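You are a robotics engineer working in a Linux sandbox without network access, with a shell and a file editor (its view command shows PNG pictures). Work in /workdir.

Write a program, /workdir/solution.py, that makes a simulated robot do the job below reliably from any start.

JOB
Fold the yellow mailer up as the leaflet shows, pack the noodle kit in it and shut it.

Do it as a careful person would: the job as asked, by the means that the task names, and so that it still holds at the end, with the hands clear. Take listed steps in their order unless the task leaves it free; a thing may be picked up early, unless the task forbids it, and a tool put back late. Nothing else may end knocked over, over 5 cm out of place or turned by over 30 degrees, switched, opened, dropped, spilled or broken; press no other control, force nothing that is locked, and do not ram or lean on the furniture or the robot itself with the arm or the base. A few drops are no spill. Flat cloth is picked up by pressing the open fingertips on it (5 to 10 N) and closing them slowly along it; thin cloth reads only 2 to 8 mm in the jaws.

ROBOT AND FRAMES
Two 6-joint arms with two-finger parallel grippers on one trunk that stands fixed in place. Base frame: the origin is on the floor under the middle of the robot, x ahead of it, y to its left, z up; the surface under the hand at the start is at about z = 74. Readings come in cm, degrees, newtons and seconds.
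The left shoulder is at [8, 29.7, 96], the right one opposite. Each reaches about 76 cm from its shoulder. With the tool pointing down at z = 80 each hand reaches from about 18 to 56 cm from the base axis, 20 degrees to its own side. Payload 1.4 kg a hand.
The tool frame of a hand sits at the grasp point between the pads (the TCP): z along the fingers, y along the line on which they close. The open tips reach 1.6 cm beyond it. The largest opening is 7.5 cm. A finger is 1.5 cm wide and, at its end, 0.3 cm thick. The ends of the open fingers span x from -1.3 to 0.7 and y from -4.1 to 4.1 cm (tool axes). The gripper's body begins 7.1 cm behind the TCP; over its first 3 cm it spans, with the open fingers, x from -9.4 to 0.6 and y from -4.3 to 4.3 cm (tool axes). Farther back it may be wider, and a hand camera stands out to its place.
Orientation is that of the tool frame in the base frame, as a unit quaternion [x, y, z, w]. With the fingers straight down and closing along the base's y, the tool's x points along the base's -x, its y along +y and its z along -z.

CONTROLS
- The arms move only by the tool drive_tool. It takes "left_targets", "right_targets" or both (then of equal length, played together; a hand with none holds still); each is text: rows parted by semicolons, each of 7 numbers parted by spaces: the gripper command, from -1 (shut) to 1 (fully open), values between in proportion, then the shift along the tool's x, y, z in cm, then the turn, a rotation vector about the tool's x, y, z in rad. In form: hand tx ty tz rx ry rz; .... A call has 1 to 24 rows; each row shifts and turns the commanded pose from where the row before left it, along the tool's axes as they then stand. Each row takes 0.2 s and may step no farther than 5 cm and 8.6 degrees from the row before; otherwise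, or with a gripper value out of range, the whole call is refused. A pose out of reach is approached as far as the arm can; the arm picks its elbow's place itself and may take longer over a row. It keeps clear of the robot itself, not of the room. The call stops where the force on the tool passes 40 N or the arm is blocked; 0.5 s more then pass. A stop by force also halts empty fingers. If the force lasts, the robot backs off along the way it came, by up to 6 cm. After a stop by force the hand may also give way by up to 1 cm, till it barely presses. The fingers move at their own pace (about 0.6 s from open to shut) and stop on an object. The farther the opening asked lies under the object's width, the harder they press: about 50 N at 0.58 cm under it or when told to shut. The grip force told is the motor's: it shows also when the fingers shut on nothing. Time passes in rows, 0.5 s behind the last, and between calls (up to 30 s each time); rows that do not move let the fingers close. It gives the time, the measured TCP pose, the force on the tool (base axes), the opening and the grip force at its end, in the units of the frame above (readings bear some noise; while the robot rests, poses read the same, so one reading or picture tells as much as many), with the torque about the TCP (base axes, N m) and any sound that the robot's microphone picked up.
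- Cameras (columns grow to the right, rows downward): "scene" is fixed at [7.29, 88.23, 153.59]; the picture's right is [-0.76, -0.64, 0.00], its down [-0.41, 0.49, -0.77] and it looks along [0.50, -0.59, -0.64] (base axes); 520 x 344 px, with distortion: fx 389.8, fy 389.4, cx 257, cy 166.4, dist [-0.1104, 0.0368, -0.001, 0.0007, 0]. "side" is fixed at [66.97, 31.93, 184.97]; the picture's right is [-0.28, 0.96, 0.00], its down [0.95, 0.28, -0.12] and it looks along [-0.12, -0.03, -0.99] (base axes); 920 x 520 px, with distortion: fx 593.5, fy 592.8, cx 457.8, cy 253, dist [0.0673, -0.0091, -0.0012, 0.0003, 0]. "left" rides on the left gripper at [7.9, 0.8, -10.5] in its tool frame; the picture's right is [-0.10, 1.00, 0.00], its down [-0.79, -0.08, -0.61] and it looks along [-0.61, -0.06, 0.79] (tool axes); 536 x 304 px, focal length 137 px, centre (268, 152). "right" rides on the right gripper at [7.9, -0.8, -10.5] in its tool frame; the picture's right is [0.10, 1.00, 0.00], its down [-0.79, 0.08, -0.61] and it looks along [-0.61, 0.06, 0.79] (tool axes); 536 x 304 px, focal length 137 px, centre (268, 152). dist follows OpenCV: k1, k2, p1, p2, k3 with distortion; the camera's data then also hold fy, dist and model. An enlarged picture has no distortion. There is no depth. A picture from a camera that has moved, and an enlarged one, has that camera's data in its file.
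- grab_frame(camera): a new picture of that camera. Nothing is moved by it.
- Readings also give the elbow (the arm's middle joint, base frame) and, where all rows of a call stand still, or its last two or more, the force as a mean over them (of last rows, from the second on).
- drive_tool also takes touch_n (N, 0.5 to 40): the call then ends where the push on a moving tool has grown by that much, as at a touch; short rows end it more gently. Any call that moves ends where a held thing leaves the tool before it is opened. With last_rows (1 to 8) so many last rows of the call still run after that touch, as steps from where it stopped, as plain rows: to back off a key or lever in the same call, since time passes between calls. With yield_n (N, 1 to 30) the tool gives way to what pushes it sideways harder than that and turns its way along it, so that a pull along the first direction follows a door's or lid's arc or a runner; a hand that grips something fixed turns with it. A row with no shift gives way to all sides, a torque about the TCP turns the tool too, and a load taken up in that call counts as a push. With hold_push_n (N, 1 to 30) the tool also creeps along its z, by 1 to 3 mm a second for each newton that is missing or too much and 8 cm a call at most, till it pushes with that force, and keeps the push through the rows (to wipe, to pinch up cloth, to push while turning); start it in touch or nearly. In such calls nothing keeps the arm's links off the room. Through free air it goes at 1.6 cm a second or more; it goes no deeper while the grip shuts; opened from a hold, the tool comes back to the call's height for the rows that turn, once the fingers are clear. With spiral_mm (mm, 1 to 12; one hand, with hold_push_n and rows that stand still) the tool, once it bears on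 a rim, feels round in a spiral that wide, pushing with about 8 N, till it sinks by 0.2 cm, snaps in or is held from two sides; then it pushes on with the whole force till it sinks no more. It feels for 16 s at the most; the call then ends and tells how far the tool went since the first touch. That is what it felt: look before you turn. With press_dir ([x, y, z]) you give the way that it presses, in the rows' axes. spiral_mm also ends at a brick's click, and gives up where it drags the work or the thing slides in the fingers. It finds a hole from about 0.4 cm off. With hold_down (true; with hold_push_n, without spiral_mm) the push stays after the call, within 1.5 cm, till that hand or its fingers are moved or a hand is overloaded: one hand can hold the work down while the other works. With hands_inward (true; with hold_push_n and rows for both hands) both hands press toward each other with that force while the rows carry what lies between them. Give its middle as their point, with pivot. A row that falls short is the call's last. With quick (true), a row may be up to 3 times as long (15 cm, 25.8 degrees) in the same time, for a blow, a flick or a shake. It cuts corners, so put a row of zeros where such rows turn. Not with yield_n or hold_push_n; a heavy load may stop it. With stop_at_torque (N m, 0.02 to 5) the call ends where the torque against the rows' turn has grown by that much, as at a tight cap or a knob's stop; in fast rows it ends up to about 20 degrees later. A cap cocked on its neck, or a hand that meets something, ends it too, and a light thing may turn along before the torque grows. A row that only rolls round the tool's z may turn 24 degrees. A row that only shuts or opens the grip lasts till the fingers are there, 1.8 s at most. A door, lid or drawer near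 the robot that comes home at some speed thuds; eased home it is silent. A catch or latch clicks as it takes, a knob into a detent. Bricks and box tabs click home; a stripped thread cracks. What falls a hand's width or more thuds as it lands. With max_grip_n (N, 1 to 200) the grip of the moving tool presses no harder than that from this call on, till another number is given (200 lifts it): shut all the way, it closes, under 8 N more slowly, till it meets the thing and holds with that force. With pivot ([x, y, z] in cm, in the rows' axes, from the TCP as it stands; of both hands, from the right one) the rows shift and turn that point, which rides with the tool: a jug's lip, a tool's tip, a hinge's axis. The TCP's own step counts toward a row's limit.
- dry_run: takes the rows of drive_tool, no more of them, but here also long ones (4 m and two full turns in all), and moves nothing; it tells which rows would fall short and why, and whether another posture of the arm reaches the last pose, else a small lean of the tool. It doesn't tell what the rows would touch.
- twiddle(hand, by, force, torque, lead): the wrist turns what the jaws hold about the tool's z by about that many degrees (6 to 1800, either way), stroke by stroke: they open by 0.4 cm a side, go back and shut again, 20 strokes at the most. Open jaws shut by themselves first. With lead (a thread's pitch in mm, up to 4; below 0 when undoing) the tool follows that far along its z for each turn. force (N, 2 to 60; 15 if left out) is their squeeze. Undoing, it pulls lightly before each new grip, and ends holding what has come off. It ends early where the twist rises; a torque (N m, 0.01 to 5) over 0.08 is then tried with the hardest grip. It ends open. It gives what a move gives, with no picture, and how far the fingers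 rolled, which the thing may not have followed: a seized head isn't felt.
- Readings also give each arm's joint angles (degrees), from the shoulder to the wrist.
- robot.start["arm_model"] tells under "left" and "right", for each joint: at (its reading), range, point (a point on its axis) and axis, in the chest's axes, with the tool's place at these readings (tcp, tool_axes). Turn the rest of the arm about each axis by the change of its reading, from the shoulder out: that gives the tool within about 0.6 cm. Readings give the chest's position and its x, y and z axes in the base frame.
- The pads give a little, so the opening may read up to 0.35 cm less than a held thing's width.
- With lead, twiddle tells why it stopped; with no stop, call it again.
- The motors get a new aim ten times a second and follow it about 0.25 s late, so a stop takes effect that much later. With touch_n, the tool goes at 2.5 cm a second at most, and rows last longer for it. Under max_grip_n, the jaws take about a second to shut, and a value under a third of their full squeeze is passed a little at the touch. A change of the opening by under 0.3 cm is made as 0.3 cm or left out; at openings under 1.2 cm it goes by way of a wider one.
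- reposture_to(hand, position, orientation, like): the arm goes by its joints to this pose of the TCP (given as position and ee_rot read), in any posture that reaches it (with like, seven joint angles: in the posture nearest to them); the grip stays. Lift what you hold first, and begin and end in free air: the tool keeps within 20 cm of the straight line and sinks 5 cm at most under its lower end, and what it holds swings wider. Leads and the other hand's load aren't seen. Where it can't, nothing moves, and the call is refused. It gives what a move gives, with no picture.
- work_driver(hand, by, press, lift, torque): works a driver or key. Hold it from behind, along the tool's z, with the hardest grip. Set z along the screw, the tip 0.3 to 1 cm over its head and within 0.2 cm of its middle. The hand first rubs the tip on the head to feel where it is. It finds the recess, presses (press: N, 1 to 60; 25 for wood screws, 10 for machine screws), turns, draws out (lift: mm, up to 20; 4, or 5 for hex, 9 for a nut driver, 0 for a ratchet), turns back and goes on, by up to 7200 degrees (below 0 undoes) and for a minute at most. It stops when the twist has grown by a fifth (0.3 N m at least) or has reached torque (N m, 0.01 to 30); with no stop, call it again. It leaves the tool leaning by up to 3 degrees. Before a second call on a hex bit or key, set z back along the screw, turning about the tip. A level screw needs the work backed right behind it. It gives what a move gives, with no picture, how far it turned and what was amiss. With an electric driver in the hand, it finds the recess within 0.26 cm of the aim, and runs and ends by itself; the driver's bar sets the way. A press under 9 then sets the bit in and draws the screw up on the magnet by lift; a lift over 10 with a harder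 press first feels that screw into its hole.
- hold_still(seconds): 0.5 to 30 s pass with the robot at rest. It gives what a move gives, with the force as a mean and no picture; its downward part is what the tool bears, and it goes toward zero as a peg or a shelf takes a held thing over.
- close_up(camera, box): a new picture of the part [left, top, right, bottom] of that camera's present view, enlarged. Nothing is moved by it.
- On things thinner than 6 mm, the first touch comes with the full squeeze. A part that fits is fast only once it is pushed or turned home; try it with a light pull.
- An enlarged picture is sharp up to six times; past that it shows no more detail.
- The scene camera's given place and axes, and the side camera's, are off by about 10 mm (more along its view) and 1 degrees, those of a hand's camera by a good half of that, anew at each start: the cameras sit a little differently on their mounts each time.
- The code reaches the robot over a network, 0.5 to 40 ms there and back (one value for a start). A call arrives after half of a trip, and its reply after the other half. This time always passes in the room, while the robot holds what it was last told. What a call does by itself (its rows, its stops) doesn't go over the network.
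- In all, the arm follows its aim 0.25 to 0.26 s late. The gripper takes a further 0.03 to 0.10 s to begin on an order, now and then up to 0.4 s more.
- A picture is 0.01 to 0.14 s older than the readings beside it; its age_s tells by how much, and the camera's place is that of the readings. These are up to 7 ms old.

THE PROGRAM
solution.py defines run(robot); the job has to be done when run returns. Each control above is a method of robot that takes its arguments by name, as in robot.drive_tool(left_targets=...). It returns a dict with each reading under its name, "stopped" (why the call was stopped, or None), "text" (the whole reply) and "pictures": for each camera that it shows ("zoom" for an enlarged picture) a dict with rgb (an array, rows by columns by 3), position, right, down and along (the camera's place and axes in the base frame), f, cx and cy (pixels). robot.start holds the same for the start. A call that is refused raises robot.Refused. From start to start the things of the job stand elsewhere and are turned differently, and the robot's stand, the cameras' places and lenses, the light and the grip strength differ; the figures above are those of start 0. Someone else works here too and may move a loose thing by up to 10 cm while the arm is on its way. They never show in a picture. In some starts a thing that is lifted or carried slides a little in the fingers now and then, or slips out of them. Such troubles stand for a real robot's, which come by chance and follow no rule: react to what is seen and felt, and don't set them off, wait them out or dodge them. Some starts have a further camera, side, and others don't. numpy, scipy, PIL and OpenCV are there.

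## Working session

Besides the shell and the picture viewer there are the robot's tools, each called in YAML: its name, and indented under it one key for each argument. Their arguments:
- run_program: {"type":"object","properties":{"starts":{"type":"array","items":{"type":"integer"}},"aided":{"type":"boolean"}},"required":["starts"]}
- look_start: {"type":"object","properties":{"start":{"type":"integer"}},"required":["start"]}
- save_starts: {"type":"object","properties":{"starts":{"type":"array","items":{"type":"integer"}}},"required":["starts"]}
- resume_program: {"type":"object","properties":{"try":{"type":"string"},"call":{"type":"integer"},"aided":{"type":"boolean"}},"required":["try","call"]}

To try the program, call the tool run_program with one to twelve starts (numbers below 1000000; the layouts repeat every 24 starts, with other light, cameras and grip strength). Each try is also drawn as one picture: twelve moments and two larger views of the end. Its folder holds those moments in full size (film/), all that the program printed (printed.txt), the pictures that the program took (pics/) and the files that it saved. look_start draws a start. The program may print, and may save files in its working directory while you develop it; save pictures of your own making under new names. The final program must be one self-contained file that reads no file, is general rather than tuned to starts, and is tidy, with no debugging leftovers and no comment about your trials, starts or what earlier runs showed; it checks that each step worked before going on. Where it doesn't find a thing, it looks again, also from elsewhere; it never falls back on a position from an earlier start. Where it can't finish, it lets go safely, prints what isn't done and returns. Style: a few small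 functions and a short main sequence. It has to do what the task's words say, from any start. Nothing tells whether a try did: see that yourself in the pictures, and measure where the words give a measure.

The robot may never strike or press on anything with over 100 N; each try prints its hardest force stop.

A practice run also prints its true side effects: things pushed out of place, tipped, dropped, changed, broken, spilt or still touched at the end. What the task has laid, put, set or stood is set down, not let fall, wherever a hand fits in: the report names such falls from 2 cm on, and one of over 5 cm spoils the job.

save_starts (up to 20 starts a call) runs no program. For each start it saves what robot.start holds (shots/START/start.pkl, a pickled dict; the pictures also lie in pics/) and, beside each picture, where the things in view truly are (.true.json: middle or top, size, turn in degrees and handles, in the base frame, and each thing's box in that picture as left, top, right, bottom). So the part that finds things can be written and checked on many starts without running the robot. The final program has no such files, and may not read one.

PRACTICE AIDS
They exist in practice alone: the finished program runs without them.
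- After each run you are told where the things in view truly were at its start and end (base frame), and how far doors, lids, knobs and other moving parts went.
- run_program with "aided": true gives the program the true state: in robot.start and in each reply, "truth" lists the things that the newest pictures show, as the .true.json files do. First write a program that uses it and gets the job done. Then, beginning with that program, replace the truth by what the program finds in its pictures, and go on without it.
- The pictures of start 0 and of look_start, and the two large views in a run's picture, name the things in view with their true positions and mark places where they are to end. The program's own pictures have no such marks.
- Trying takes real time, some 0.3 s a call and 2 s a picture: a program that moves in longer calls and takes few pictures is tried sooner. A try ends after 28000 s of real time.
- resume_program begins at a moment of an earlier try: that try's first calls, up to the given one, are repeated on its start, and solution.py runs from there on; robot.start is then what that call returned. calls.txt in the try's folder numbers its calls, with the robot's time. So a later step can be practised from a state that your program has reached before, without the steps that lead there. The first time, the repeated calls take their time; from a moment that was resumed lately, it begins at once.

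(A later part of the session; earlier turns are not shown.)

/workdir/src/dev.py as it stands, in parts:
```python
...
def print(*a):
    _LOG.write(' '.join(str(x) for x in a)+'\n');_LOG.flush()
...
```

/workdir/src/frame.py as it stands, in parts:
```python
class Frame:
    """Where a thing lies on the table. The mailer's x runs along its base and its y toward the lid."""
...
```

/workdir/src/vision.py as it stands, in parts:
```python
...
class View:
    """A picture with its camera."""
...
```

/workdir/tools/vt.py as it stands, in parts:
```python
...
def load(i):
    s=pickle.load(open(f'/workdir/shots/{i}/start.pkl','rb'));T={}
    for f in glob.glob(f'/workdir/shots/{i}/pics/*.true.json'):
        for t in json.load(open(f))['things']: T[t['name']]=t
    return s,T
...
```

```bash
cd /workdir && cat src/steps.py
```

```text
def hold(arms, hand, tip, axes, force=16., height=10.):
    """Presses the shut fingertips down on a place. Gives the pose of touch."""
    arms.gap[hand] = 0
    arms.travel({hand: (tip + 2 * UP, axes)}, height)
    touch = arms.feel_down({hand: (tip + UP, axes)})[hand]
    arms.move({hand: [loaded(hand, touch, -force * UP)]}, step=1)
    return touch


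def let_up(arms, hand, touch, height=10.):
    arms.move({hand: [(touch[0] + .5 * UP, touch[1]), (touch[0] + height * UP, touch[1])]})


class Crease:
    """A crease on the table and the way that its panel swings."""

    def __init__(self, place, inward):
        self.place, self.inward = place, inward
        self.along = np.cross(UP, inward)
        self.along *= -np.sign(self.along[0])

    def at(self, radius, angle):
        return self.place + radius * (sin(angle) * UP - cos(angle) * self.inward)

    def angle(self, point):
        return np.degrees(np.arctan2((point - self.place)[2], (self.place - point) @ self.inward))

    def beyond(self, radius, angle, bend):
        """A place on the panel that follows the wall, which is bent against the wall."""
        return self.at(min(radius, WALL), angle) + self.at(max(0, radius - WALL), angle + bend) - self.place

    def axes(self, lean, tilt=15):
        """A tool whose jaws close across the crease and that leans outward and a little toward the robot."""
        return tool_axes(self.along, -lean * self.inward) @ turn((0, 1, 0), -tilt)


WALL = 6.2


PRIES = [(0, 3, -3, 3.2), (0, 8, 0, 3.6), (0, -3, -7, 3.2), (15, 10, -2, 3.6), (0, 3, 2, 4.2)]


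def pry(arms, hand, crease, width, back=0):
    """Raises a flat panel by 2 cm: the fingertips push against its edge and carry it up."""
    along, inward = crease.along, crease.inward
    for twist, tilt, lean, push in PRIES:
        axes = tool_axes(along * cos(twist) + inward * sin(twist), (tilt + back) * along - lean * inward)
        outside = crease.at(width + 1.8, 0)
        arms.gap[hand] = 0
        arms.travel({hand: (outside + 2 * UP, axes)}, 4)
        crease.place[2] = outside[2] = arms.feel_down({hand: (outside + UP, axes)})[hand][0][2]
        arc = lambda heights: [(crease.at(width, np.degrees(np.arcsin(h / width))) + push * inward, axes) for h in heights]
        arms.move({hand: [(outside - .6 * UP, axes)] + arc([-.6])}, step=.7)
        arms.move({hand: arc(np.r_[np.arange(-.4, 1.1, .18), 1.4, 2])})
        angles(arms, 'pried', hands=[hand])  #dev
        tip = arms.pose(hand)[0]
        if (arms.aim[hand][0] - tip) @ inward > 1:
            crease.place += ((tip - crease.at(np.sqrt(width ** 2 - 4), 0)) @ inward - .6) * inward
            return axes
    raise Trouble('a flat panel would not come up')


def raise_panel(arms, hand, crease, width, back=0):
    """Takes a flat panel up to about 60 degrees by its edge. Gives the tool's orientation."""
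    for _ in range(3):
        flat = pry(arms, hand, crease, width, back)
        axes = turn(np.cross(crease.inward, UP), 10) @ flat
        arms.move({hand: [(crease.at(width, 21) + 3 * crease.inward, axes)]
                   + [(crease.at(width, a) + 2.7 * crease.inward, axes) for a in range(26, 59, 8)]}, step=.5)
        angles(arms, 'raised', hands=[hand])  #dev
        if (arms.aim[hand][0] - arms.pose(hand)[0]) @ crease.inward > .7:
            return axes
    raise Trouble('a panel kept slipping off the fingertips')


def get_under(arms, hand, crease, width):
    """Lets a raised panel spring back and puts the fingertips under it."""
    axes = arms.aim[hand][1]
    arms.move({hand: [(crease.at(width, 58) - 1.5 * crease.inward, axes), (crease.at(width + 4, 35), axes),
                      (crease.at(width + 3, 9), crease.axes(63)), (crease.at(4.8, 18), crease.axes(63))]}, step=2)
    angles(arms, 'under', hands=[hand])  #dev


def sweep(arms, hand, crease, stations):
    for radius, angle, bend, push, lean in stations:
        arms.move({hand: [(crease.beyond(radius, angle, bend) + push * crease.inward, crease.axes(lean))]}, step=1.5)
        if VERBOSE: angles(arms, 'r%s a%s' % (radius, angle), hands=[hand])  #dev


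def overfold(arms, hand, crease, lean):
    """Presses a wall far in and keeps it there till the crease has set."""
    for angle in range(134, 165, 3):
        arms.move({hand: [(crease.at(4.7, angle), crease.axes(lean))]})
        if crease.angle(arms.pose(hand)[0]) > 143:
            break
    arms.call('hold_still', seconds=25)
    angles(arms, 'over %d' % angle, hands=[hand])  #dev


def fold_back_wall(arms, f):
    touch = hold(arms, 'right', f.at(3, -3.2), tool_axes(-f.x, -40 * f.y), 16)
    crease = Crease(f.at(0, 6.6), -f.y)
    pry(arms, 'left', crease, 24.7)
    sweep(arms, 'left', crease, [(24.7, 5, 10, 2.3, 10), (24.7, 7, 18, 2, 35), (24.7, 9, 30, 1.8, 62), (22, 10, 32, 0, 68),
                                 (18, 14, 32, 0, 70), (12, 24, 30, 0, 72), (6, 48, 0, 0, 72), (4.7, 70, 0, 0, 70),
                                 (4.7, 90, 0, 0, 65), (4.7, 120, 0, 0, 50)])
    overfold(arms, 'left', crease, 26)
    arms.move({'left': [(crease.at(4.7, a), crease.axes(min(65, 170 - a))) for a in range(130, 69, -20)]
               + [(crease.at(18, 30), crease.axes(60))]}, step=1.5)
    angles(arms, 'free', hands=['left'])  #dev
    return touch


def fold_front_wall(arms, f, held):
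    over, down = tool_axes(-f.x, -45 * f.x), tool_axes(-f.x, -25 * f.x)
    arms.move({'left': [(f.at(-5, 26, 20), over), (f.at(-5, 22, 28), over), (f.at(-5, -1, 28), over), (f.at(-5, 0, 10), down)]}, step=4)
    touch = hold(arms, 'left', f.at(-2.5, 1), down, 14, 2)
    let_up(arms, 'right', held, 6)
    angles(arms, 'handed over', hands=HANDS)  #dev
    crease = Crease(f.at(4.5, -6.6), f.y)
    raise_panel(arms, 'right', crease, 6.2)
    get_under(arms, 'right', crease, 6.2)
    sweep(arms, 'right', crease, [(4.7, 45, 0, 0, 62), (4.7, 85, 0, 0, 55), (4.7, 115, 0, 0, 35)])
    overfold(arms, 'right', crease, 24)
    arms.move({'right': [(crease.at(4.7, a), crease.axes(40)) for a in range(130, 69, -20)]
               + [(crease.at(12, 40), crease.axes(30))]}, step=1.5)
    angles(arms, 'free', hands=['right'])  #dev
    arms.park('right')
    let_up(arms, 'left', touch, 9)


def slide_by_wall(arms, f, goal):
    grip = lambda frame, z=0, gap=0: (frame.at(-5, -6.9, 3.2 + z), tool_axes(-frame.x, -8 * frame.x - 4 * frame.y), gap)
    arms.move({'left': [grip(f, 6, 5), grip(f, 0, 5), grip(f)]})
    arms.move({'left': [grip(f)] * 2 + [grip(f.toward(goal, share), .2) for share in np.linspace(0, 1, 7)]})
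    angles(arms, 'sliding', hands=['left'])  #dev
    return grip(goal)[:2]




def hold_base(arms, hand, f):
    return hold(arms, hand, f.at(SIDE[hand], -3), tool_axes(-f.y, 15 * SIDE[hand] * f.x - 10 * f.y), 12, 12)


# An ear is swept by rows of (radius, angle, height, lean, roll); a back ear is pushed low, lest its wall tip forward.
EAR_SWEEP = {-1: [(11, -22, 4.5, 44, 76), (7.5, -35, 3.3, 44, 76), (5, -42, 3.3, 44, 76), (4.2, -20, 3.3, 44, 76), (4.2, 10, 3.3, 44, 76),
                  (4.2, 40, 3.3, 44, 76), (4.2, 70, 3.3, 44, 76)],
             1: [(10, -24, 4.5, 58, 0), (7.5, -38, 2.5, 58, 0), (5.6, -45, 2.4, 58, 0), (5, -20, 2.4, 58, 0), (4.8, 10, 2.5, 58, 0),
                 (4.5, 40, 3.2, 55, 0), (4.3, 60, 3.5, 48, 20), (4.2, 80, 3.5, 44, 55)]}
EAR_OVERFOLD = [(4.2, 100, 3.3, 44, 74), (4.2, 120, 3.2, 40, 74), (4.2, 150, 2.8, 36, 74)]
EAR_RETREAT = [(4.2, 120, 3, 40, 74), (4.5, 100, 3.3, 44, 74), (5, 70, 3.3, 44, 74), (7, 40, 3.3, 44, 74), (11, 30, 5, 44, 74)]


def fold_ear(arms, hand, f, end):
    side = SIDE[hand]
    at = lambda r, a, z, lean, roll: (f.at(side * (10.3 + r * cos(a)), end * (6.9 - r * sin(a)), z),
                                      tool_axes(-side * f.x * sin(roll) - f.y * cos(roll), lean * side * f.x - (5 + 2 * end + 12 * cos(roll)) * f.y))
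    arms.gap[hand] = 0
    arms.travel({hand: at(*EAR_SWEEP[end][0])}, 9)
    arms.move({hand: [at(*row) for row in EAR_SWEEP[end] + EAR_OVERFOLD]}, step=1.5)
    arms.call('hold_still', seconds=10)
    angles(arms, 'ear', hands=[hand])  #dev
    arms.move({hand: [at(*row) for row in EAR_RETREAT]}, step=2)


def stand_lid(arms, hand, f):
    """Pushes the lid forward by its wing, so that the back wall stands upright on its ears."""
    side = SIDE[hand]
    axes = Crease(f.place, -side * f.x).axes(65, 25)
    at = lambda x, y: (f.at(side * x, y, 13), axes)
    arms.travel({hand: at(20, 11)}, 13)
    arms.move({hand: [at(17, 14.5), at(12, 14.5), at(12, 4), at(12, 8), at(20, 6)]}, step=2)
    angles(arms, 'stood', hands=[hand])  #dev


def raise_side(arms, hand, f):
    top = Crease(f.at(17 * SIDE[hand], -2), -SIDE[hand] * f.x)
    raise_panel(arms, hand, top, 6.2)
    get_under(arms, hand, top, 6.2)


# The jaws straddle a side by rows of (lower fingertip inside the outer crease, its height, opening, lean). The upper
# fingertip slides outward along the inner wall as it goes, which bends the wall's top before the inner crease.
FORK = [(-2.5, 5.8, 2.4, 62), (-.5, 6.1, 2.4, 62), (.3, 5.9, 2.4, 62), (.6, 4.6, 2.6, 58), (.7, 3.4, 2.9, 52), (.7, 2.6, 3.4, 41),
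        (.6, 2.1, 3.4, 22), (.5, 1.7, 3, 8), (.4, 1.6, 2.8, -4), (.4, 2, 2.8, -4)]


def roll_over(arms, hand, f):
    out = SIDE[hand] * f.x
    root = Crease(f.at(10.6 * SIDE[hand], -2), -out)
    sweep(arms, hand, root, [(10.3, 8, 28, 0, 64), (9.4, 25, 28, 0, 64), (8.4, 50, 28, 0, 64)])
    fork = lambda inside, z, gap, lean: (root.place - inside * out + z * UP + gap / 2 * (sin(lean) * UP - cos(lean) * out), root.axes(lean), gap)
    for row in FORK:
        arms.move({hand: [fork(*row)]}, step=1, max_grip_n=30)
        angles(arms, str(row), hands=[hand], cam=hand)  #dev
    for lean in range(-4, 12, 3):
        arms.move({hand: [fork(.8, 2.2, 0, lean)] * 3}, step=1)
        angles(arms, 'shut %d' % lean, hands=[hand], cam=hand)  #dev
        if arms.width(hand) < .9:
            break
    tip, axes = arms.pose(hand)
    arms.move({hand: [(tip, axes)] * 3}, max_grip_n=7)
    arms.move({hand: [(tip - 1.2 * UP, axes)]}, step=.3)
    angles(arms, 'seated', hands=[hand])  #dev
    release(arms, hand, (arms.pose(hand)[0], axes))


def wall_grip(hand, f, lean):
    """The pose in which a hand pinches the front wall, which then leans inward by so many degrees."""
    out = SIDE[hand] * f.x
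    return f.at(4.5 * SIDE[hand], -6.6 + 3.2 * sin(lean), 3.2), tool_axes(out, 18 * out + lean * f.y)


def pinch(arms, hand, pose, depth=6., height=10., gap=4.5):
    """Comes down over an upright panel and shuts the jaws on it."""
    tip, axes = pose
    arms.gap[hand] = gap
    arms.travel({hand: (tip - depth * axes[:, 2], axes)}, height)
    arms.move({hand: [pose, pose + (0,), pose]}, max_grip_n=25)


def brace(arms, hand, pose, force=12.):
    arms.move({hand: [loaded(hand, pose, -force * UP)]}, step=1)


def release(arms, hand, pose):
    tip, axes = pose
    arms.move({hand: [pose, (tip + .2 * UP, axes, 3), (tip + .2 * UP, axes), (tip + 8 * UP, axes)]}, step=2)


def swung(pose, point, axis, degrees):
    spin = turn(axis, degrees)
    return point + spin @ (pose[0] - point), spin @ pose[1]


def with_lid(f, pose, lid, sink=0.):
    """Where a pose on the upright lid comes to when the lid is shut by so many degrees."""
    return swung((pose[0] - sink * UP, pose[1]), f.at(0, 6.6, 6.3), f.x, lid)


def with_wing(hand, f, pose, wing):
    return swung(pose, f.at(9.76 * SIDE[hand], 6.6), -SIDE[hand] * UP, wing)


def backed(pose, depth):
    return pose[0] - depth * pose[1][:, 2], pose[1]


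def lifted(pose, height):
    return pose[0] + height * UP, pose[1]


def crease_wings(arms, f):
    """Both hands pinch a wing and twist it forward."""
    def grip(hand, wing):
        out = SIDE[hand] * f.x
        return with_wing(hand, f, (f.at(13 * SIDE[hand], 6.3, 14.8), tool_axes(out, 48 * out)), wing)
    arms.gap.update(left=6, right=6)
    arms.travel({hand: lifted(backed(grip(hand, 0), 2), 3) for hand in HANDS}, 20)
    arms.move({hand: [grip(hand, 0), grip(hand, 0) + (0,), grip(hand, 0)] for hand in HANDS}, max_grip_n=25)
    angles(arms, 'wings pinched', hands=HANDS)  #dev
    arms.move({hand: [lifted(grip(hand, wing), -.3) for wing in range(10, 101, 10)] for hand in HANDS})
    arms.call('hold_still', seconds=3)
    angles(arms, 'wings in', hands=HANDS)  #dev
    arms.move({hand: [grip(hand, 85), grip(hand, 70), grip(hand, 55), grip(hand, 55) + (4,), backed(grip(hand, 55), 6)] for hand in HANDS})
    angles(arms, 'wings free', hands=HANDS)  #dev


def crease_tuck(arms, f):
    def grip(tuck, lid, sink=0.):
        return with_lid(f, swung((f.at(1, 6.6, 21.3), tool_axes(f.x, 28 * f.x)), f.at(0, 6.6, 19.25), f.x, tuck), lid, sink)
    pinch(arms, 'right', grip(12, 0), 5, 27, 6)
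    angles(arms, 'tuck pinched', hands=['right'])  #dev
    arms.move({'right': [grip(tuck, -tuck / 4.4, .8) for tuck in range(20, 111, 10)]})
    arms.call('hold_still', seconds=10)
    angles(arms, 'tuck over', hands=['right'])  #dev
    arms.move({'right': [grip(80, -5, .5), grip(60, 15, .5), grip(60, 5), grip(60, 5) + (4,), backed(grip(60, 5), 6)]})
    angles(arms, 'tuck free', hands=['right'])  #dev


def enter_wings(arms, f):
    """Each hand presses a wing in with one finger and lowers the lid with the other, till the sides hold the wings."""
    def push(hand, radius, wing, lid, sink):
        out = SIDE[hand] * f.x
        axes = turn(f.x, 8 - lid / 3) @ tool_axes(-f.y, 52 * out)
        lower = with_wing(hand, f, (f.at(0, 6.6, 16.1) + (9.76 + radius) * out, axes), wing)[0]
        return with_lid(f, (lower + 3.6 * axes[:, 1] * np.sign(axes[2, 1]), axes), lid, sink)
    arms.park(*HANDS, height=22)
    arms.gap.update(left=7.2, right=7.2)
    arms.travel({hand: push(hand, 11, 12, 0, 0) for hand in HANDS}, 18)
    for row in [(3.5, 12, 0, 0), (3, 50, 0, 0), (2.6, 80, 0, .5), (2.6, 103, 0, 2), (2.6, 105, 10, 2), (2.6, 105, 20, 1.8), (2.6, 105, 35, 1.8), (2.4, 105, 48, 1.8), (2, 105, 58, 1.5)]:
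        arms.move({hand: [push(hand, *row)] for hand in HANDS}, step=1)
        angles(arms, str(row), hands=HANDS)  #dev
    arms.move({hand: [backed(arms.aim[hand], 7)] for hand in HANDS}, step=1.5)
    angles(arms, 'wings caught', hands=HANDS)  #dev


# The jaws straddle the lid's front crease by rows of (rear fingertip's y and height, lean toward the robot, opening).
SHUTTING = [(8.5, 23, 0, 6), (7.8, 20.5, 0, 5.5), (6, 18.2, 0, 5.1), (4, 16.5, 0, 4.1), (3.3, 14.8, 0, 3.5), (1.4, 13.8, 12, 3.5), (-.3, 12.2, 26, 3.5),
            (-1.4, 10.6, 36, 3.5), (-2, 9.1, 42, 3.5), (-2.1, 8.9, 15, 4.5), (-2.3, 8.6, 0, 7.5), (-3, 7.3, 0, 7.5), (-3.5, 6.4, 0, 7.5), (-3.5, 5.9, 0, 7.5)]


def shut_lid(arms, f):
    def fork(y, z, lean, gap):
        axes = turn(f.x, lean) @ tool_axes(f.x, 25 * f.x)
        return f.at(1, y, z) - gap / 2 * (cos(lean) * f.y + sin(lean) * UP), axes, gap
    arms.gap['right'] = WIDEST
    arms.travel({'right': fork(*SHUTTING[0])}, 24)
    for row in SHUTTING:
        arms.move({'right': [fork(*row)]}, step=1, max_grip_n=15)
        angles(arms, str(row), hands=['right'], cam='scene')  #dev
    arms.call('hold_still', seconds=5)
    arms.move({'right': [lifted(arms.aim['right'], 8)]}, step=1.5)


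def kit_grip(kit, tilt):
    """The jaws close across the kit; the tool leans toward the kit's own x."""
    return kit.at(0, 0, 1.3), tool_axes(kit.x, tilt * kit.x)


def plan_kit_grip(kit):
    """The kit, named from its better end, and the tool's tilt with which the right hand reaches it; or None."""
    for tilt in (20, 30, 40):
        for end in (Frame(*kit.place[:2], kit.yaw + half) for half in (0, 180)):
            if min(slack('right', lifted(kit_grip(end, tilt), height)) for height in (0, 8)) > 6:
                return end, tilt
    return None


def draw_kit(arms, kit, goal):
    """Draws the kit over the table by a fingertip on its nearer end."""
    spot = min((kit.at(x, 0, 3.8) for x in (-5.5, 5.5)), key=lambda p: np.linalg.norm(p - goal))
    toward = unit((SHOULDER['right'] - spot) * (1, 1, 0))
    axes = next(axes for axes in (tool_axes(toward, tilt * toward) for tilt in range(20, 70, 5)) if slack('right', (spot + 5 * UP, axes)) > 6)
    touch = hold(arms, 'right', spot, axes, 3, 10)
    angles(arms, 'on kit', hands=['right'])  #dev
    start = arms.aim['right']
    for share in (.15, .5, 1):
        arms.move({'right': [(start[0] + share * (goal - spot) * (1, 1, 0), start[1])]}, step=1, hold_push_n=4, press_dir=list(-UP @ start[1]))
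        angles(arms, 'drawn', hands=['right']);true_kit(arms)  #dev
    arms.aim_afresh('right', None)
    let_up(arms, 'right', arms.pose('right'), 8)


def pack_kit(arms, kit, f):
    kit, tilt = plan_kit_grip(kit)
    grip = kit_grip(kit, tilt)
    arms.gap['right'] = WIDEST
    arms.travel({'right': lifted(grip, 7)}, 10)
    arms.move({'right': [grip, grip, grip + (0,), grip, grip]}, step=2, max_grip_n=12)
    angles(arms, 'kit gripped', hands=['right'])  #dev
    held = true_kit(arms, 'right')  #dev
    tip, axes = kit_grip(Frame(*f.at(held.local(arms.pose('right')[0])[0] * np.sign(held.x @ kit.x), -.5)[:2], f.yaw), tilt)
    goal = tip + .3 * UP, turn(f.x, 8) @ axes
    wide = lifted(grip, 4)[0] + max(0, 28 - f.local(kit.place)[0]) * f.x, grip[1]
    beside = lifted(goal, 8)[0] + 28 * f.x, goal[1]
    arms.move({'right': [lifted(grip, 4), wide, beside, lifted(goal, 8), lifted(goal, 1.2)]}, step=2)
    angles(arms, 'kit over', hands=['right'])  #dev
    held = true_kit(arms, 'right')  #dev
    goal = goal[0] + (f.at(0, -.3) - held.place), turn(UP, wrap(2 * (f.yaw - held.yaw)) / 2) @ goal[1]
    arms.move({'right': [lifted(goal, 1.2)]}, step=1.5)
    held = true_kit(arms, 'right')  #dev
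    arms.move({'right': [lifted(goal, -.1), goal + (WIDEST,), goal, lifted(goal, 11)]}, step=1.5)
    angles(arms, 'kit in', hands=['right'])  #dev


def press_wing(arms, hand, f):
    """Folds a wing nearly flat against the lid, so that it springs back to about a right angle."""
    out = SIDE[hand] * f.x
    jaws = lambda x, behind, gap: (f.at(x * SIDE[hand], 6.6 + behind - gap / 2, 14.5), tool_axes(out, 52 * out), gap)
    arms.gap[hand] = 5
    arms.travel({hand: jaws(17, 1.5, 5)}, 16)
    for row in [(13, 1.5, 5), (11, 1.2, 5), (9.5, .8, 4.7), (8, .5, 4), (6, .3, 3.2), (6, .1, 2.2)]:
        arms.move({hand: [jaws(*row)]}, step=1)
        angles(arms, str(row), hands=[hand], cam=hand)  #dev
    arms.call('hold_still', seconds=8)
    arms.move({hand: [jaws(6, .8, 4), jaws(16, .8, 4)]}, step=2)
    angles(arms, 'pressed', hands=[hand], cam=hand)  #dev


HOME = Frame(40, 0, -90)


def take_hold(arms, hand, f, lean=0):
    """Pinches the front wall, slides the mailer to where both hands reach all of it, and bears down."""
    pinch(arms, hand, wall_grip(hand, f, lean), gap=3.5)
    arms.move({hand: [lifted(wall_grip(hand, f.toward(HOME, share), lean), .1) for share in (0, .5, 1)]}, step=1.5)
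    grip = wall_grip(hand, HOME, lean)
    brace(arms, hand, grip)
    return grip
```

```bash
cd /workdir && cat exp.py; cat tools/calfit.py; cat tools/vt.py; cat tools/last.sh; cat runs/016_start10/solution.py | tail -70
```

```text
def main(robot):
    arms=Arms(robot);f=angles(arms,'start',cam='scene');rng=np.random.default_rng(1);data=[]
    arms.park(*HANDS)
    for hand in HANDS:
        n=0;s=-SIDE[hand]
        arms.travel({other(hand):(vec(25,-42*s,92),tool_axes((-1,0)))},16)
        while n<24:
            a=rng.uniform(0,360);l=rng.uniform(0,360)
            axes=tool_axes((cos(a),sin(a)),rng.uniform(0,62)*vec(cos(l),sin(l),0))
            tip=vec(rng.uniform(30,50),rng.uniform(-12,22)*s,74+rng.uniform(8,16))
            cam=tip+axes@vec(7.9,0,-12.1);look=axes@vec(-.61,0,.79);wrist=tip-axes@WRIST_TO_TIP
            if slack(hand,(tip,axes))<8 or cam[2]<86 or look[2]>-.35 or wrist[0]<24 or wrist[1]*s<-8: continue
            if look@unit(f.at(0,6)-cam)<.6: continue
            n+=1;arms.travel({hand:(tip,axes)},14)
            p=arms.call('grab_frame',camera=hand)['pictures'][hand]
            data.append((hand,arms.pose(hand),arms.reply[hand+'_joint angles'],p))
        data.append((hand,arms.pose(hand),None,arms.call('close_up',camera=hand,box=[208,112,328,192])['pictures']['zoom']))
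        arms.park(hand,height=16)
    pickle.dump((data,TRUTH['yellow mailer']),open('data.pkl','wb'))
exec(open('/workdir/tools/vt.py').read())
out=pickle.load(open('/workdir/v/cal.pkl','rb'))
def chain(hand,q):
    swing = rotation(q[0] * UP)
    shoulder = SHOULDER[hand] + 2 * swing[:, 0]
    elbow = shoulder + UPPER_ARM * swing @ vec(np.sin(q[1]), 0, np.cos(q[1]))
    fore = q[1] + q[2] - ELBOW_BEND
    pitch_joint = elbow + FOREARM * swing @ vec(np.sin(fore), 0, np.cos(fore))
    pitched = swing @ rotation([0, q[1:4].sum(), 0])
    wrist = pitch_joint + WRIST * pitched[:, 2]
    axes = pitched @ rotation([q[4], 0, 0]) @ rotation([0, 0, q[5]])
    points = np.array([SHOULDER[hand], shoulder, elbow, pitch_joint, wrist, wrist])
    hinges = np.array([UP] + 3 * [swing[:, 1]] + [pitched[:, 0], axes[:, 2]])
    return points,hinges,axes
def torques(hand,q,com=(0,0,7)):
    P,H,A=chain(hand,q)
    masses=[(1,1.0,(P[1]+P[2])/2),(2,.8,(P[2]+P[3])/2),(3,.4,P[3]),(4,.35,P[4]),(5,.8,P[4]+A@vec(*com))]
    return np.array([sum(m*9.8*H[j]@np.cross(c-P[j],-UP)/100 for k,m,c in masses if k>=j) for j in range(6)])
def prep(i,h):
    R=[]
    for r in out[i]:
        if r[0]==h and r[5]>.9:
            q=joints(h,r[1]);P,H,A=chain(h,q);tip=r[1][0]
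            dR=r[4]@r[7].T;e=np.r_[r[3]+dR@(tip-r[6])-tip,Rotation.from_matrix(dR).as_rotvec()]
            J=np.vstack([np.cross(H,tip-P).T,H.T])
            M=np.zeros((6,6));M[:3,:3]=A;M[:3,3:]=np.cross(A.T,tip-r[6]).T;M[3:,3:]=A
            R.append((e,J,M,torques(h,q),q,tip))
    return R
W=vec(*[1/.15]*3,*[1/np.radians(.3)]*3)
def solve(R,feat,prior,show=None):
    A=np.vstack([feat(r)*W[:,None] for r in R]);b=np.concatenate([r[0]*W for r in R]);w=np.ones(len(b))
    for _ in range(6):
        x=np.linalg.lstsq(np.vstack([A*w[:,None],np.diag(1/prior)]),np.r_[b*w,np.zeros(len(prior))],rcond=None)[0]
        res=(b-A@x).reshape(-1,6);w=np.repeat(1/np.sqrt(1+(res**2).mean(1)/2),6)
    res=res/W;res[:,3:]=np.degrees(res[:,3:])
    return x,res
D=np.radians(1)
import pickle,json,glob,time,sys
exec(open('/workdir/src/motion.py').read()+open('/workdir/src/frame.py').read()+open('/workdir/src/vision.py').read())
from PIL import Image
np.set_printoptions(precision=2,suppress=True,linewidth=200)
def load(i):
    s=pickle.load(open(f'/workdir/shots/{i}/start.pkl','rb'));T={}
    for f in glob.glob(f'/workdir/shots/{i}/pics/*.true.json'):
        for t in json.load(open(f))['things']: T[t['name']]=t
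    return s,T
def loadpic(png):
    p=json.load(open(png[:-4]+'.json'));p={k:(np.array(v) if isinstance(v,list) else v) for k,v in p.items()};p['rgb']=np.array(Image.open(png).convert('RGB'));return p
def overlay(view,faces,colour='yellow',s=2):
    im=cv2.resize(view.picture['rgb'],None,fx=s,fy=s,interpolation=cv2.INTER_CUBIC)
    for f in faces: cv2.polylines(im,[np.round(16*((view.pixels(f)+.5)*s-.5)).astype('i4')],True,(0,0,255),1,cv2.LINE_AA,4)
    fo,n,sp,_=view.outline(faces,colour,3)
    for p in sp: cv2.circle(im,tuple(int(v) for v in np.round(16*((p+.5)*s-.5))),20,(0,255,0),-1,cv2.LINE_AA,4)
    return im
def moved(faces,frame,view=None,err=None):
    out=[f@frame.axes.T+frame.place for f in faces]
    if err is not None: out=[(f-view.place-err[:3])@rotation(np.radians(err[3:]))+view.place for f in out]
    return out
#!/bin/bash
# usage: last.sh cols scale
cd /workdir; D=$(ls -d runs/* | tail -1); echo $D; cat $(find $D -name log.txt) | cut -c1-${W:-230}; tail -5 $D/printed.txt
rm -f v/a.png; python3 tools/mont.py 2>/dev/null v/a.png ${1:-4} ${2:-.8} $(ls $D/pics/*.png | grep -v 000_ | grep "${G:-png}")
class Frame:
    """Where a thing lies on the table. The mailer's x runs along its base and its y toward the lid."""

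    def __init__(self, x, y, yaw):
        self.place, self.yaw, self.axes = vec(x, y, TABLE_Z), yaw, turn(UP, yaw)
        self.x, self.y = self.axes[:, 0], self.axes[:, 1]

    def at(self, x, y, z=0.):
        return self.place + self.axes @ vec(x, y, z)

    def local(self, point):
        return (point - self.place) @ self.axes

    def toward(self, goal, share):
        return Frame(*(self.place + share * (goal.place - self.place))[:2], self.yaw + share * wrap(goal.yaw - self.yaw))
np.set_printoptions(precision=2,suppress=True,linewidth=200)
import pickle
_LOG=open('log.txt','w')
def print(*a):
    _LOG.write(' '.join(str(x) for x in a)+'\n');_LOG.flush()
TRUTH={};NCALL=[0]
_call=Arms.call
def _note(r):
    for t in r.get('truth',[]) or []: TRUTH[t['name'].replace('yellow mailer ','')]=t
def _dcall(self,control,**k):
    r=_call(self,control,**k);NCALL[0]+=1;_note(r)
    extra=[l for l in r['text'].split('\n') if not l.startswith(('stops so','stopped in','time','left_','right_','chest','left joints','right joints'))]
    if control not in('grab_frame','close_up') and (extra or r['stopped']): print('  !#%d'%NCALL[0],r['stopped'] or '',*extra)
    return r
Arms.call=_dcall
def true_frame():
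    m=TRUTH['yellow mailer'];return Frame(m['centre'][0],m['centre'][1],m['yaw'])
def angles(arms,tag='',cam='side',hands=()):
    r=arms.call('grab_frame',camera=cam);m=TRUTH['yellow mailer']
    ab=lambda n:''.join(w[0] for w in n.replace('yellow mailer ','').split()).upper()
    print(f'#{NCALL[0]} {tag}: M',m['centre'],m['yaw'],m['tilt'],' '.join(f"{ab(t['name'])}={t['now']:.0f}" for t in sorted(r['truth'],key=lambda t:t['name']) if 'now' in t and abs(t['now'])>1.5))
    for h in hands: show(arms,h)
    return true_frame()
def show(arms,h,tag=''):
    f=true_frame();p=arms.pose(h)[0]
    print('     ',tag,h[0],'tip',f.local(p),'aim',f.local(arms.aim[h][0]),'F',f.axes.T@arms.force(h),'w',arms.width(h))
def reaching(hand,tip):
    away=tip-SHOULDER[hand];away[2]=0
    for lean in range(0,61,5):
        pose=(tip,tool_axes((-1,0),-lean*unit(away)))
        if slack(hand,pose)>10: return lean
    return 90
def drag(arms,f0,f1,pts,N=8):
    way=[f0.toward(f1,s) for s in np.linspace(0,1,7)]
    lean={h:max(reaching(h,f.at(*p)) for f in way) for h,p in pts.items()}
    print('lean',lean)
    def pose(h,f,z):
        tip=f.at(*pts[h],z);away=tip-SHOULDER[h];away[2]=0
        return tip,tool_axes((-1,0),-lean[h]*unit(away))
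    for h in pts: arms.grip[h]=-1
    arms.travel({h:pose(h,f0,2) for h in pts})
    t=arms.feel_down({h:pose(h,f0,1) for h in pts})
    z={h:t[h][0][2]-TABLE_Z for h in pts};print('z',z)
    arms.move({h:[loaded(h,pose(h,f0,z[h]),-N*UP)] for h in pts});angles(arms,'pressed',hands=pts)
    def force(h):
        d=f1.at(*pts[h])-f0.at(*pts[h]);return -N*UP+.4*N*d/max(3,np.linalg.norm(d))
    arms.move({h:[loaded(h,pose(h,f,z[h]),force(h)) for f in way] for h in pts},step=1.5);angles(arms,'dragged',hands=pts)
    arms.move({h:[pose(h,f1,z[h]+.5),pose(h,f1,4)] for h in pts},step=1.5)
    return angles(arms,'want %s %s'%(f1.place,f1.yaw))
def run(robot):
    arms=Arms(robot);f=angles(arms,'start')
    f=drag(arms,f,Frame(41,3,-65),dict(left=(-14,3),right=(9,0)))
    f=drag(arms,f,Frame(41,2,-25),dict(left=(-5,14),right=(3,-9)))
    f=drag(arms,f,Frame(41,0,0),dict(left=(0,16),right=(0,-9)))
    f=drag(arms,f,Frame(41,0,0),dict(left=(0,16),right=(0,-9)))
```

```bash
cd /workdir && for r in 075 076 081 085 088 089; do d=$(ls -d runs/${r}_* | head -1); echo "=== $d"; awk '/^def main/{p=1} p' $d/solution.py; done; ls runs/089*; nproc; free -g
```

```text
=== runs/075_start10
def main(robot):
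    arms=Arms(robot);f=angles(arms,'start',hands=HANDS,full=True);hand='right'
    tip,axes=arms.pose(hand);arms.aim[hand]=(tip+.8*f.x,axes);arms.gap[hand]=0
    A=lambda t:(LAST.update(RWT=0,RIW=0),angles(arms,t,hands=[hand],cam=hand))
    p=arms.aim[hand]
    arms.move({hand:[p]*5});A('wait')
    arms.move({hand:[(tip,axes)]*5});A('relax')
    arms.move({hand:[(tip,axes)]*5},max_grip_n=12);A('12N')
    arms.move({hand:[(tip,axes)]*5},max_grip_n=7);A('7N')
    for d in (.3,.6,.9,1.2):
        arms.move({hand:[(tip-d*UP,axes)]});A('down %s'%d)
    arms.move({hand:[(tip-d*UP,axes)]*5},max_grip_n=4);A('4N')
    arms.move({hand:[(tip-1.6*UP,axes)]*2});A('down')
    peek(arms,'left',f.at(10,-3,0),20);peek(arms,'side',f.at(10,0,0),30);peek(arms,'scene',f.at(10,0,0),20)
=== runs/076_start10
def main(robot):
    arms=Arms(robot);f=angles(arms,'start',hands=HANDS,full=True);hand='right'
    held=arms.pose('left');sync(arms);brace(arms,'left',(held[0]+.2*UP,held[1]))
    A=lambda t:(LAST.update(RWT=0,RIW=0,LWT=0,LIW=0),angles(arms,t,hands=[hand],cam=hand))
    release(arms,hand,arms.pose(hand));A('released')
    arms.park('right')
    release(arms,'left',held);hand='left';f=angles(arms,'free',full=True)
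    root = Crease(f.at(-10.1, -2,1.8), f.x);pose=(root.place,root.axes(0))
    pinch(arms,hand,pose,gap=2.5);A('pinched')
    tip,axes=arms.pose(hand)
    arms.move({hand:[(tip,axes)]*5},max_grip_n=7);A('7N')
    for d in (.3,.6,.9,1.2,1.5):
        arms.move({hand:[(tip-d*UP,axes)]});A('down %s'%d)
    release(arms,hand,arms.pose(hand));A('released')
    arms.park('left');f=angles(arms,'free',full=True)
    peek(arms,'side',f.at(10,0,0),30);peek(arms,'side',f.at(-10,0,0),30);peek(arms,'scene',f.at(10,0,0),20)
=== runs/081_start10
def main(robot):
    arms=Arms(robot);f=angles(arms,'start',hands=HANDS,full=True);sync(arms)
    S=lambda:(arms.call('grab_frame',camera='scene'),angles(arms,'x',full=True))[1]
    enter_wings(arms,f);arms.park('left');f=S()
    shut_lid(arms,f)
    arms.park(*HANDS);S();arms.call('hold_still',seconds=20);S()
=== runs/085_start10
def main(robot):
    arms=Arms(robot);f=angles(arms,'start',hands=HANDS,full=True);sync(arms)
    S=lambda:angles(arms,'x',full=True)
    kit=true_kit(arms)
    pack_kit(arms,kit,f);arms.park('right');f=S();true_kit(arms)
    crease_wings(arms,f);arms.park('left',height=22);f=S()
    crease_tuck(arms,f);f=S()
    enter_wings(arms,f);arms.park('left');f=S()
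    shut_lid(arms,f)
    arms.park(*HANDS);S();arms.call('hold_still',seconds=20);S()
    peek(arms,'side',f.at(0,0,5),60)
=== runs/088_start10
def main(robot):
    arms=Arms(robot);f=angles(arms,'start',hands=HANDS,full=True);sync(arms)
    S=lambda:angles(arms,'x',full=True)
    arms.park(*HANDS,height=22)
    for hand in ('right','left'):
        g=take_hold(arms,other(hand),f);f=S()
        press_wing(arms,hand,f);arms.park(hand,height=18)
        release(arms,other(hand),g);arms.park(other(hand));f=S()
    crease_tuck(arms,f);f=S()
    arms.park('right',height=24);f=S()
    arms.call('grab_frame',camera='scene')
=== runs/089_start10
def main(robot):
    arms=Arms(robot);f=angles(arms,'start',hands=HANDS,full=True);sync(arms)
    S=lambda:angles(arms,'x',full=True)
    arms.travel({'left':(vec(25,45,90),tool_axes((-1,0)))})
    shut_lid(arms,f);S()
    arms.park('right');S();arms.call('hold_still',seconds=20);f=S()
    peek(arms,'scene',f.at(0,0,5),35)
calls.txt
film
film.png
log.txt
pics
printed.txt
solution.py
2
               total        used        free      shared  buff/cache   available
Mem:               3           0           3           0           0           3
Swap:              0           0           0
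```

```bash
cd /workdir && mkdir -p src/old && cp src/*.py src/old/ && cat > t.py <<'E'
exec(open('/workdir/tools/vt.py').read())
ims=[]
for i in range(20):
    s,T=load(i);m=T.get('yellow mailer');k=T.get('noodle kit')
    print(i,m['centre'][:2],m['yaw'],'kit',k and (k['centre'][:2],k['yaw']),[n for n in T if 'mailer' not in n and 'kit' not in n],'side' in s['pictures'])
E
python3 t.py; grep -l "" runs/090_start10/* -d skip; python3 - <<'E'
import pickle
d,m=pickle.load(open('/workdir/runs/090_start10/data.pkl','rb'));print(len(d),m, {k:v for k,v in d[0][3].items() if k!='rgb'})
E
```

```text
0 [39.9, 20.8] -85.0 kit ([71.5, -6.4], 150.0) [] True
1 [51.2, 14.7] 30.0 kit ([54.0, -11.8], -44.0) [] True
2 [46.1, 30.6] 26.0 kit ([48.4, -11.9], -155.0) [] True
3 [38.8, 31.9] -113.0 kit ([38.3, 3.0], -150.0) [] True
4 [47.4, 7.8] 137.0 kit ([34.3, -27.0], 46.0) [] True
5 [47.0, 17.9] -79.0 kit ([55.2, -10.6], 151.0) [] True
6 [43.7, 12.8] -121.0 kit ([40.1, -17.8], 86.0) [] True
7 [45.9, 27.1] -62.0 kit ([55.8, -16.2], -62.0) [] True
8 [46.5, 18.0] -129.0 kit ([46.7, -17.4], 162.0) [] True
9 [35.9, 21.6] -93.0 kit ([43.6, -23.1], 57.0) [] True
10 [37.1, 2.7] -106.0 kit ([67.0, -23.2], 130.0) [] True
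11 [44.4, 31.5] -133.0 kit ([50.0, -8.9], 174.0) [] True
12 [47.0, 31.4] 19.0 kit ([46.6, -10.5], 66.0) [] True
13 [43.5, 24.5] 21.0 kit ([43.0, -21.6], -56.0) [] True
14 [46.1, 30.4] -142.0 kit ([44.3, -13.4], -52.0) [] True
15 [38.1, 33.1] -91.0 kit ([50.4, 0.4], 103.0) [] True
16 [40.9, 16.6] -71.0 kit ([43.7, -33.7], 136.0) [] True
17 [37.7, 4.2] -75.0 kit ([39.2, -22.9], 86.0) [] True
18 [41.1, 21.1] -108.0 kit ([53.3, -15.8], -18.0) [] True
19 [42.7, 20.5] -60.0 kit ([64.4, -8.4], 161.0) [] True
runs/090_start10/calls.txt
runs/090_start10/data.pkl
runs/090_start10/film.png
runs/090_start10/log.txt
runs/090_start10/solution.py
50 {'name': 'yellow mailer', 'centre': [37.1, 2.7, 74.1], 'size': [21.1, 13.2, 0.2], 'yaw': -106.0, 'tilt': 0, 'foot_top_z': [74.0, 74.2]} {'position': array([32.41, 12.44, 97.9 ]), 'right': array([-0.4458,  0.5388, -0.7148]), 'down': array([0.6755, 0.7265, 0.1262]), 'along': array([ 0.5873, -0.4267, -0.6878]), 'f': 137.2, 'cx': 268.0, 'cy': 152.0, 'age_s': 0.112}
```

```bash
cd /workdir && cat > t.py <<'E'
exec(open('/workdir/tools/vt.py').read())
ims=[]
for r in (9,10,16,17):
    data,m=pickle.load(open(f'runs/090_start{r}/data.pkl','rb'));s,T=load(r);k=T['noodle kit'];F=Frame(*k['centre'][:2],k['yaw'])
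    best=sorted([d for d in data if d[2] is not None],key=lambda d:-View(d[3]).red.sum())[:2]
    for d in best:
        v=View(d[3]);ys,xs=np.nonzero(v.red);cx,cy=int(np.median(xs)),int(np.median(ys))
        im=np.pad(d[3]['rgb'],((60,60),(70,70),(0,0)))[cy:cy+120,cx:cx+140]
        ims.append(cv2.resize(im,None,fx=2,fy=2,interpolation=cv2.INTER_CUBIC))
Image.fromarray(np.vstack([np.hstack(ims[:4]),np.hstack(ims[4:])])).save('v/a.png')
E
python3 t.py
```

```text
(no output)
```

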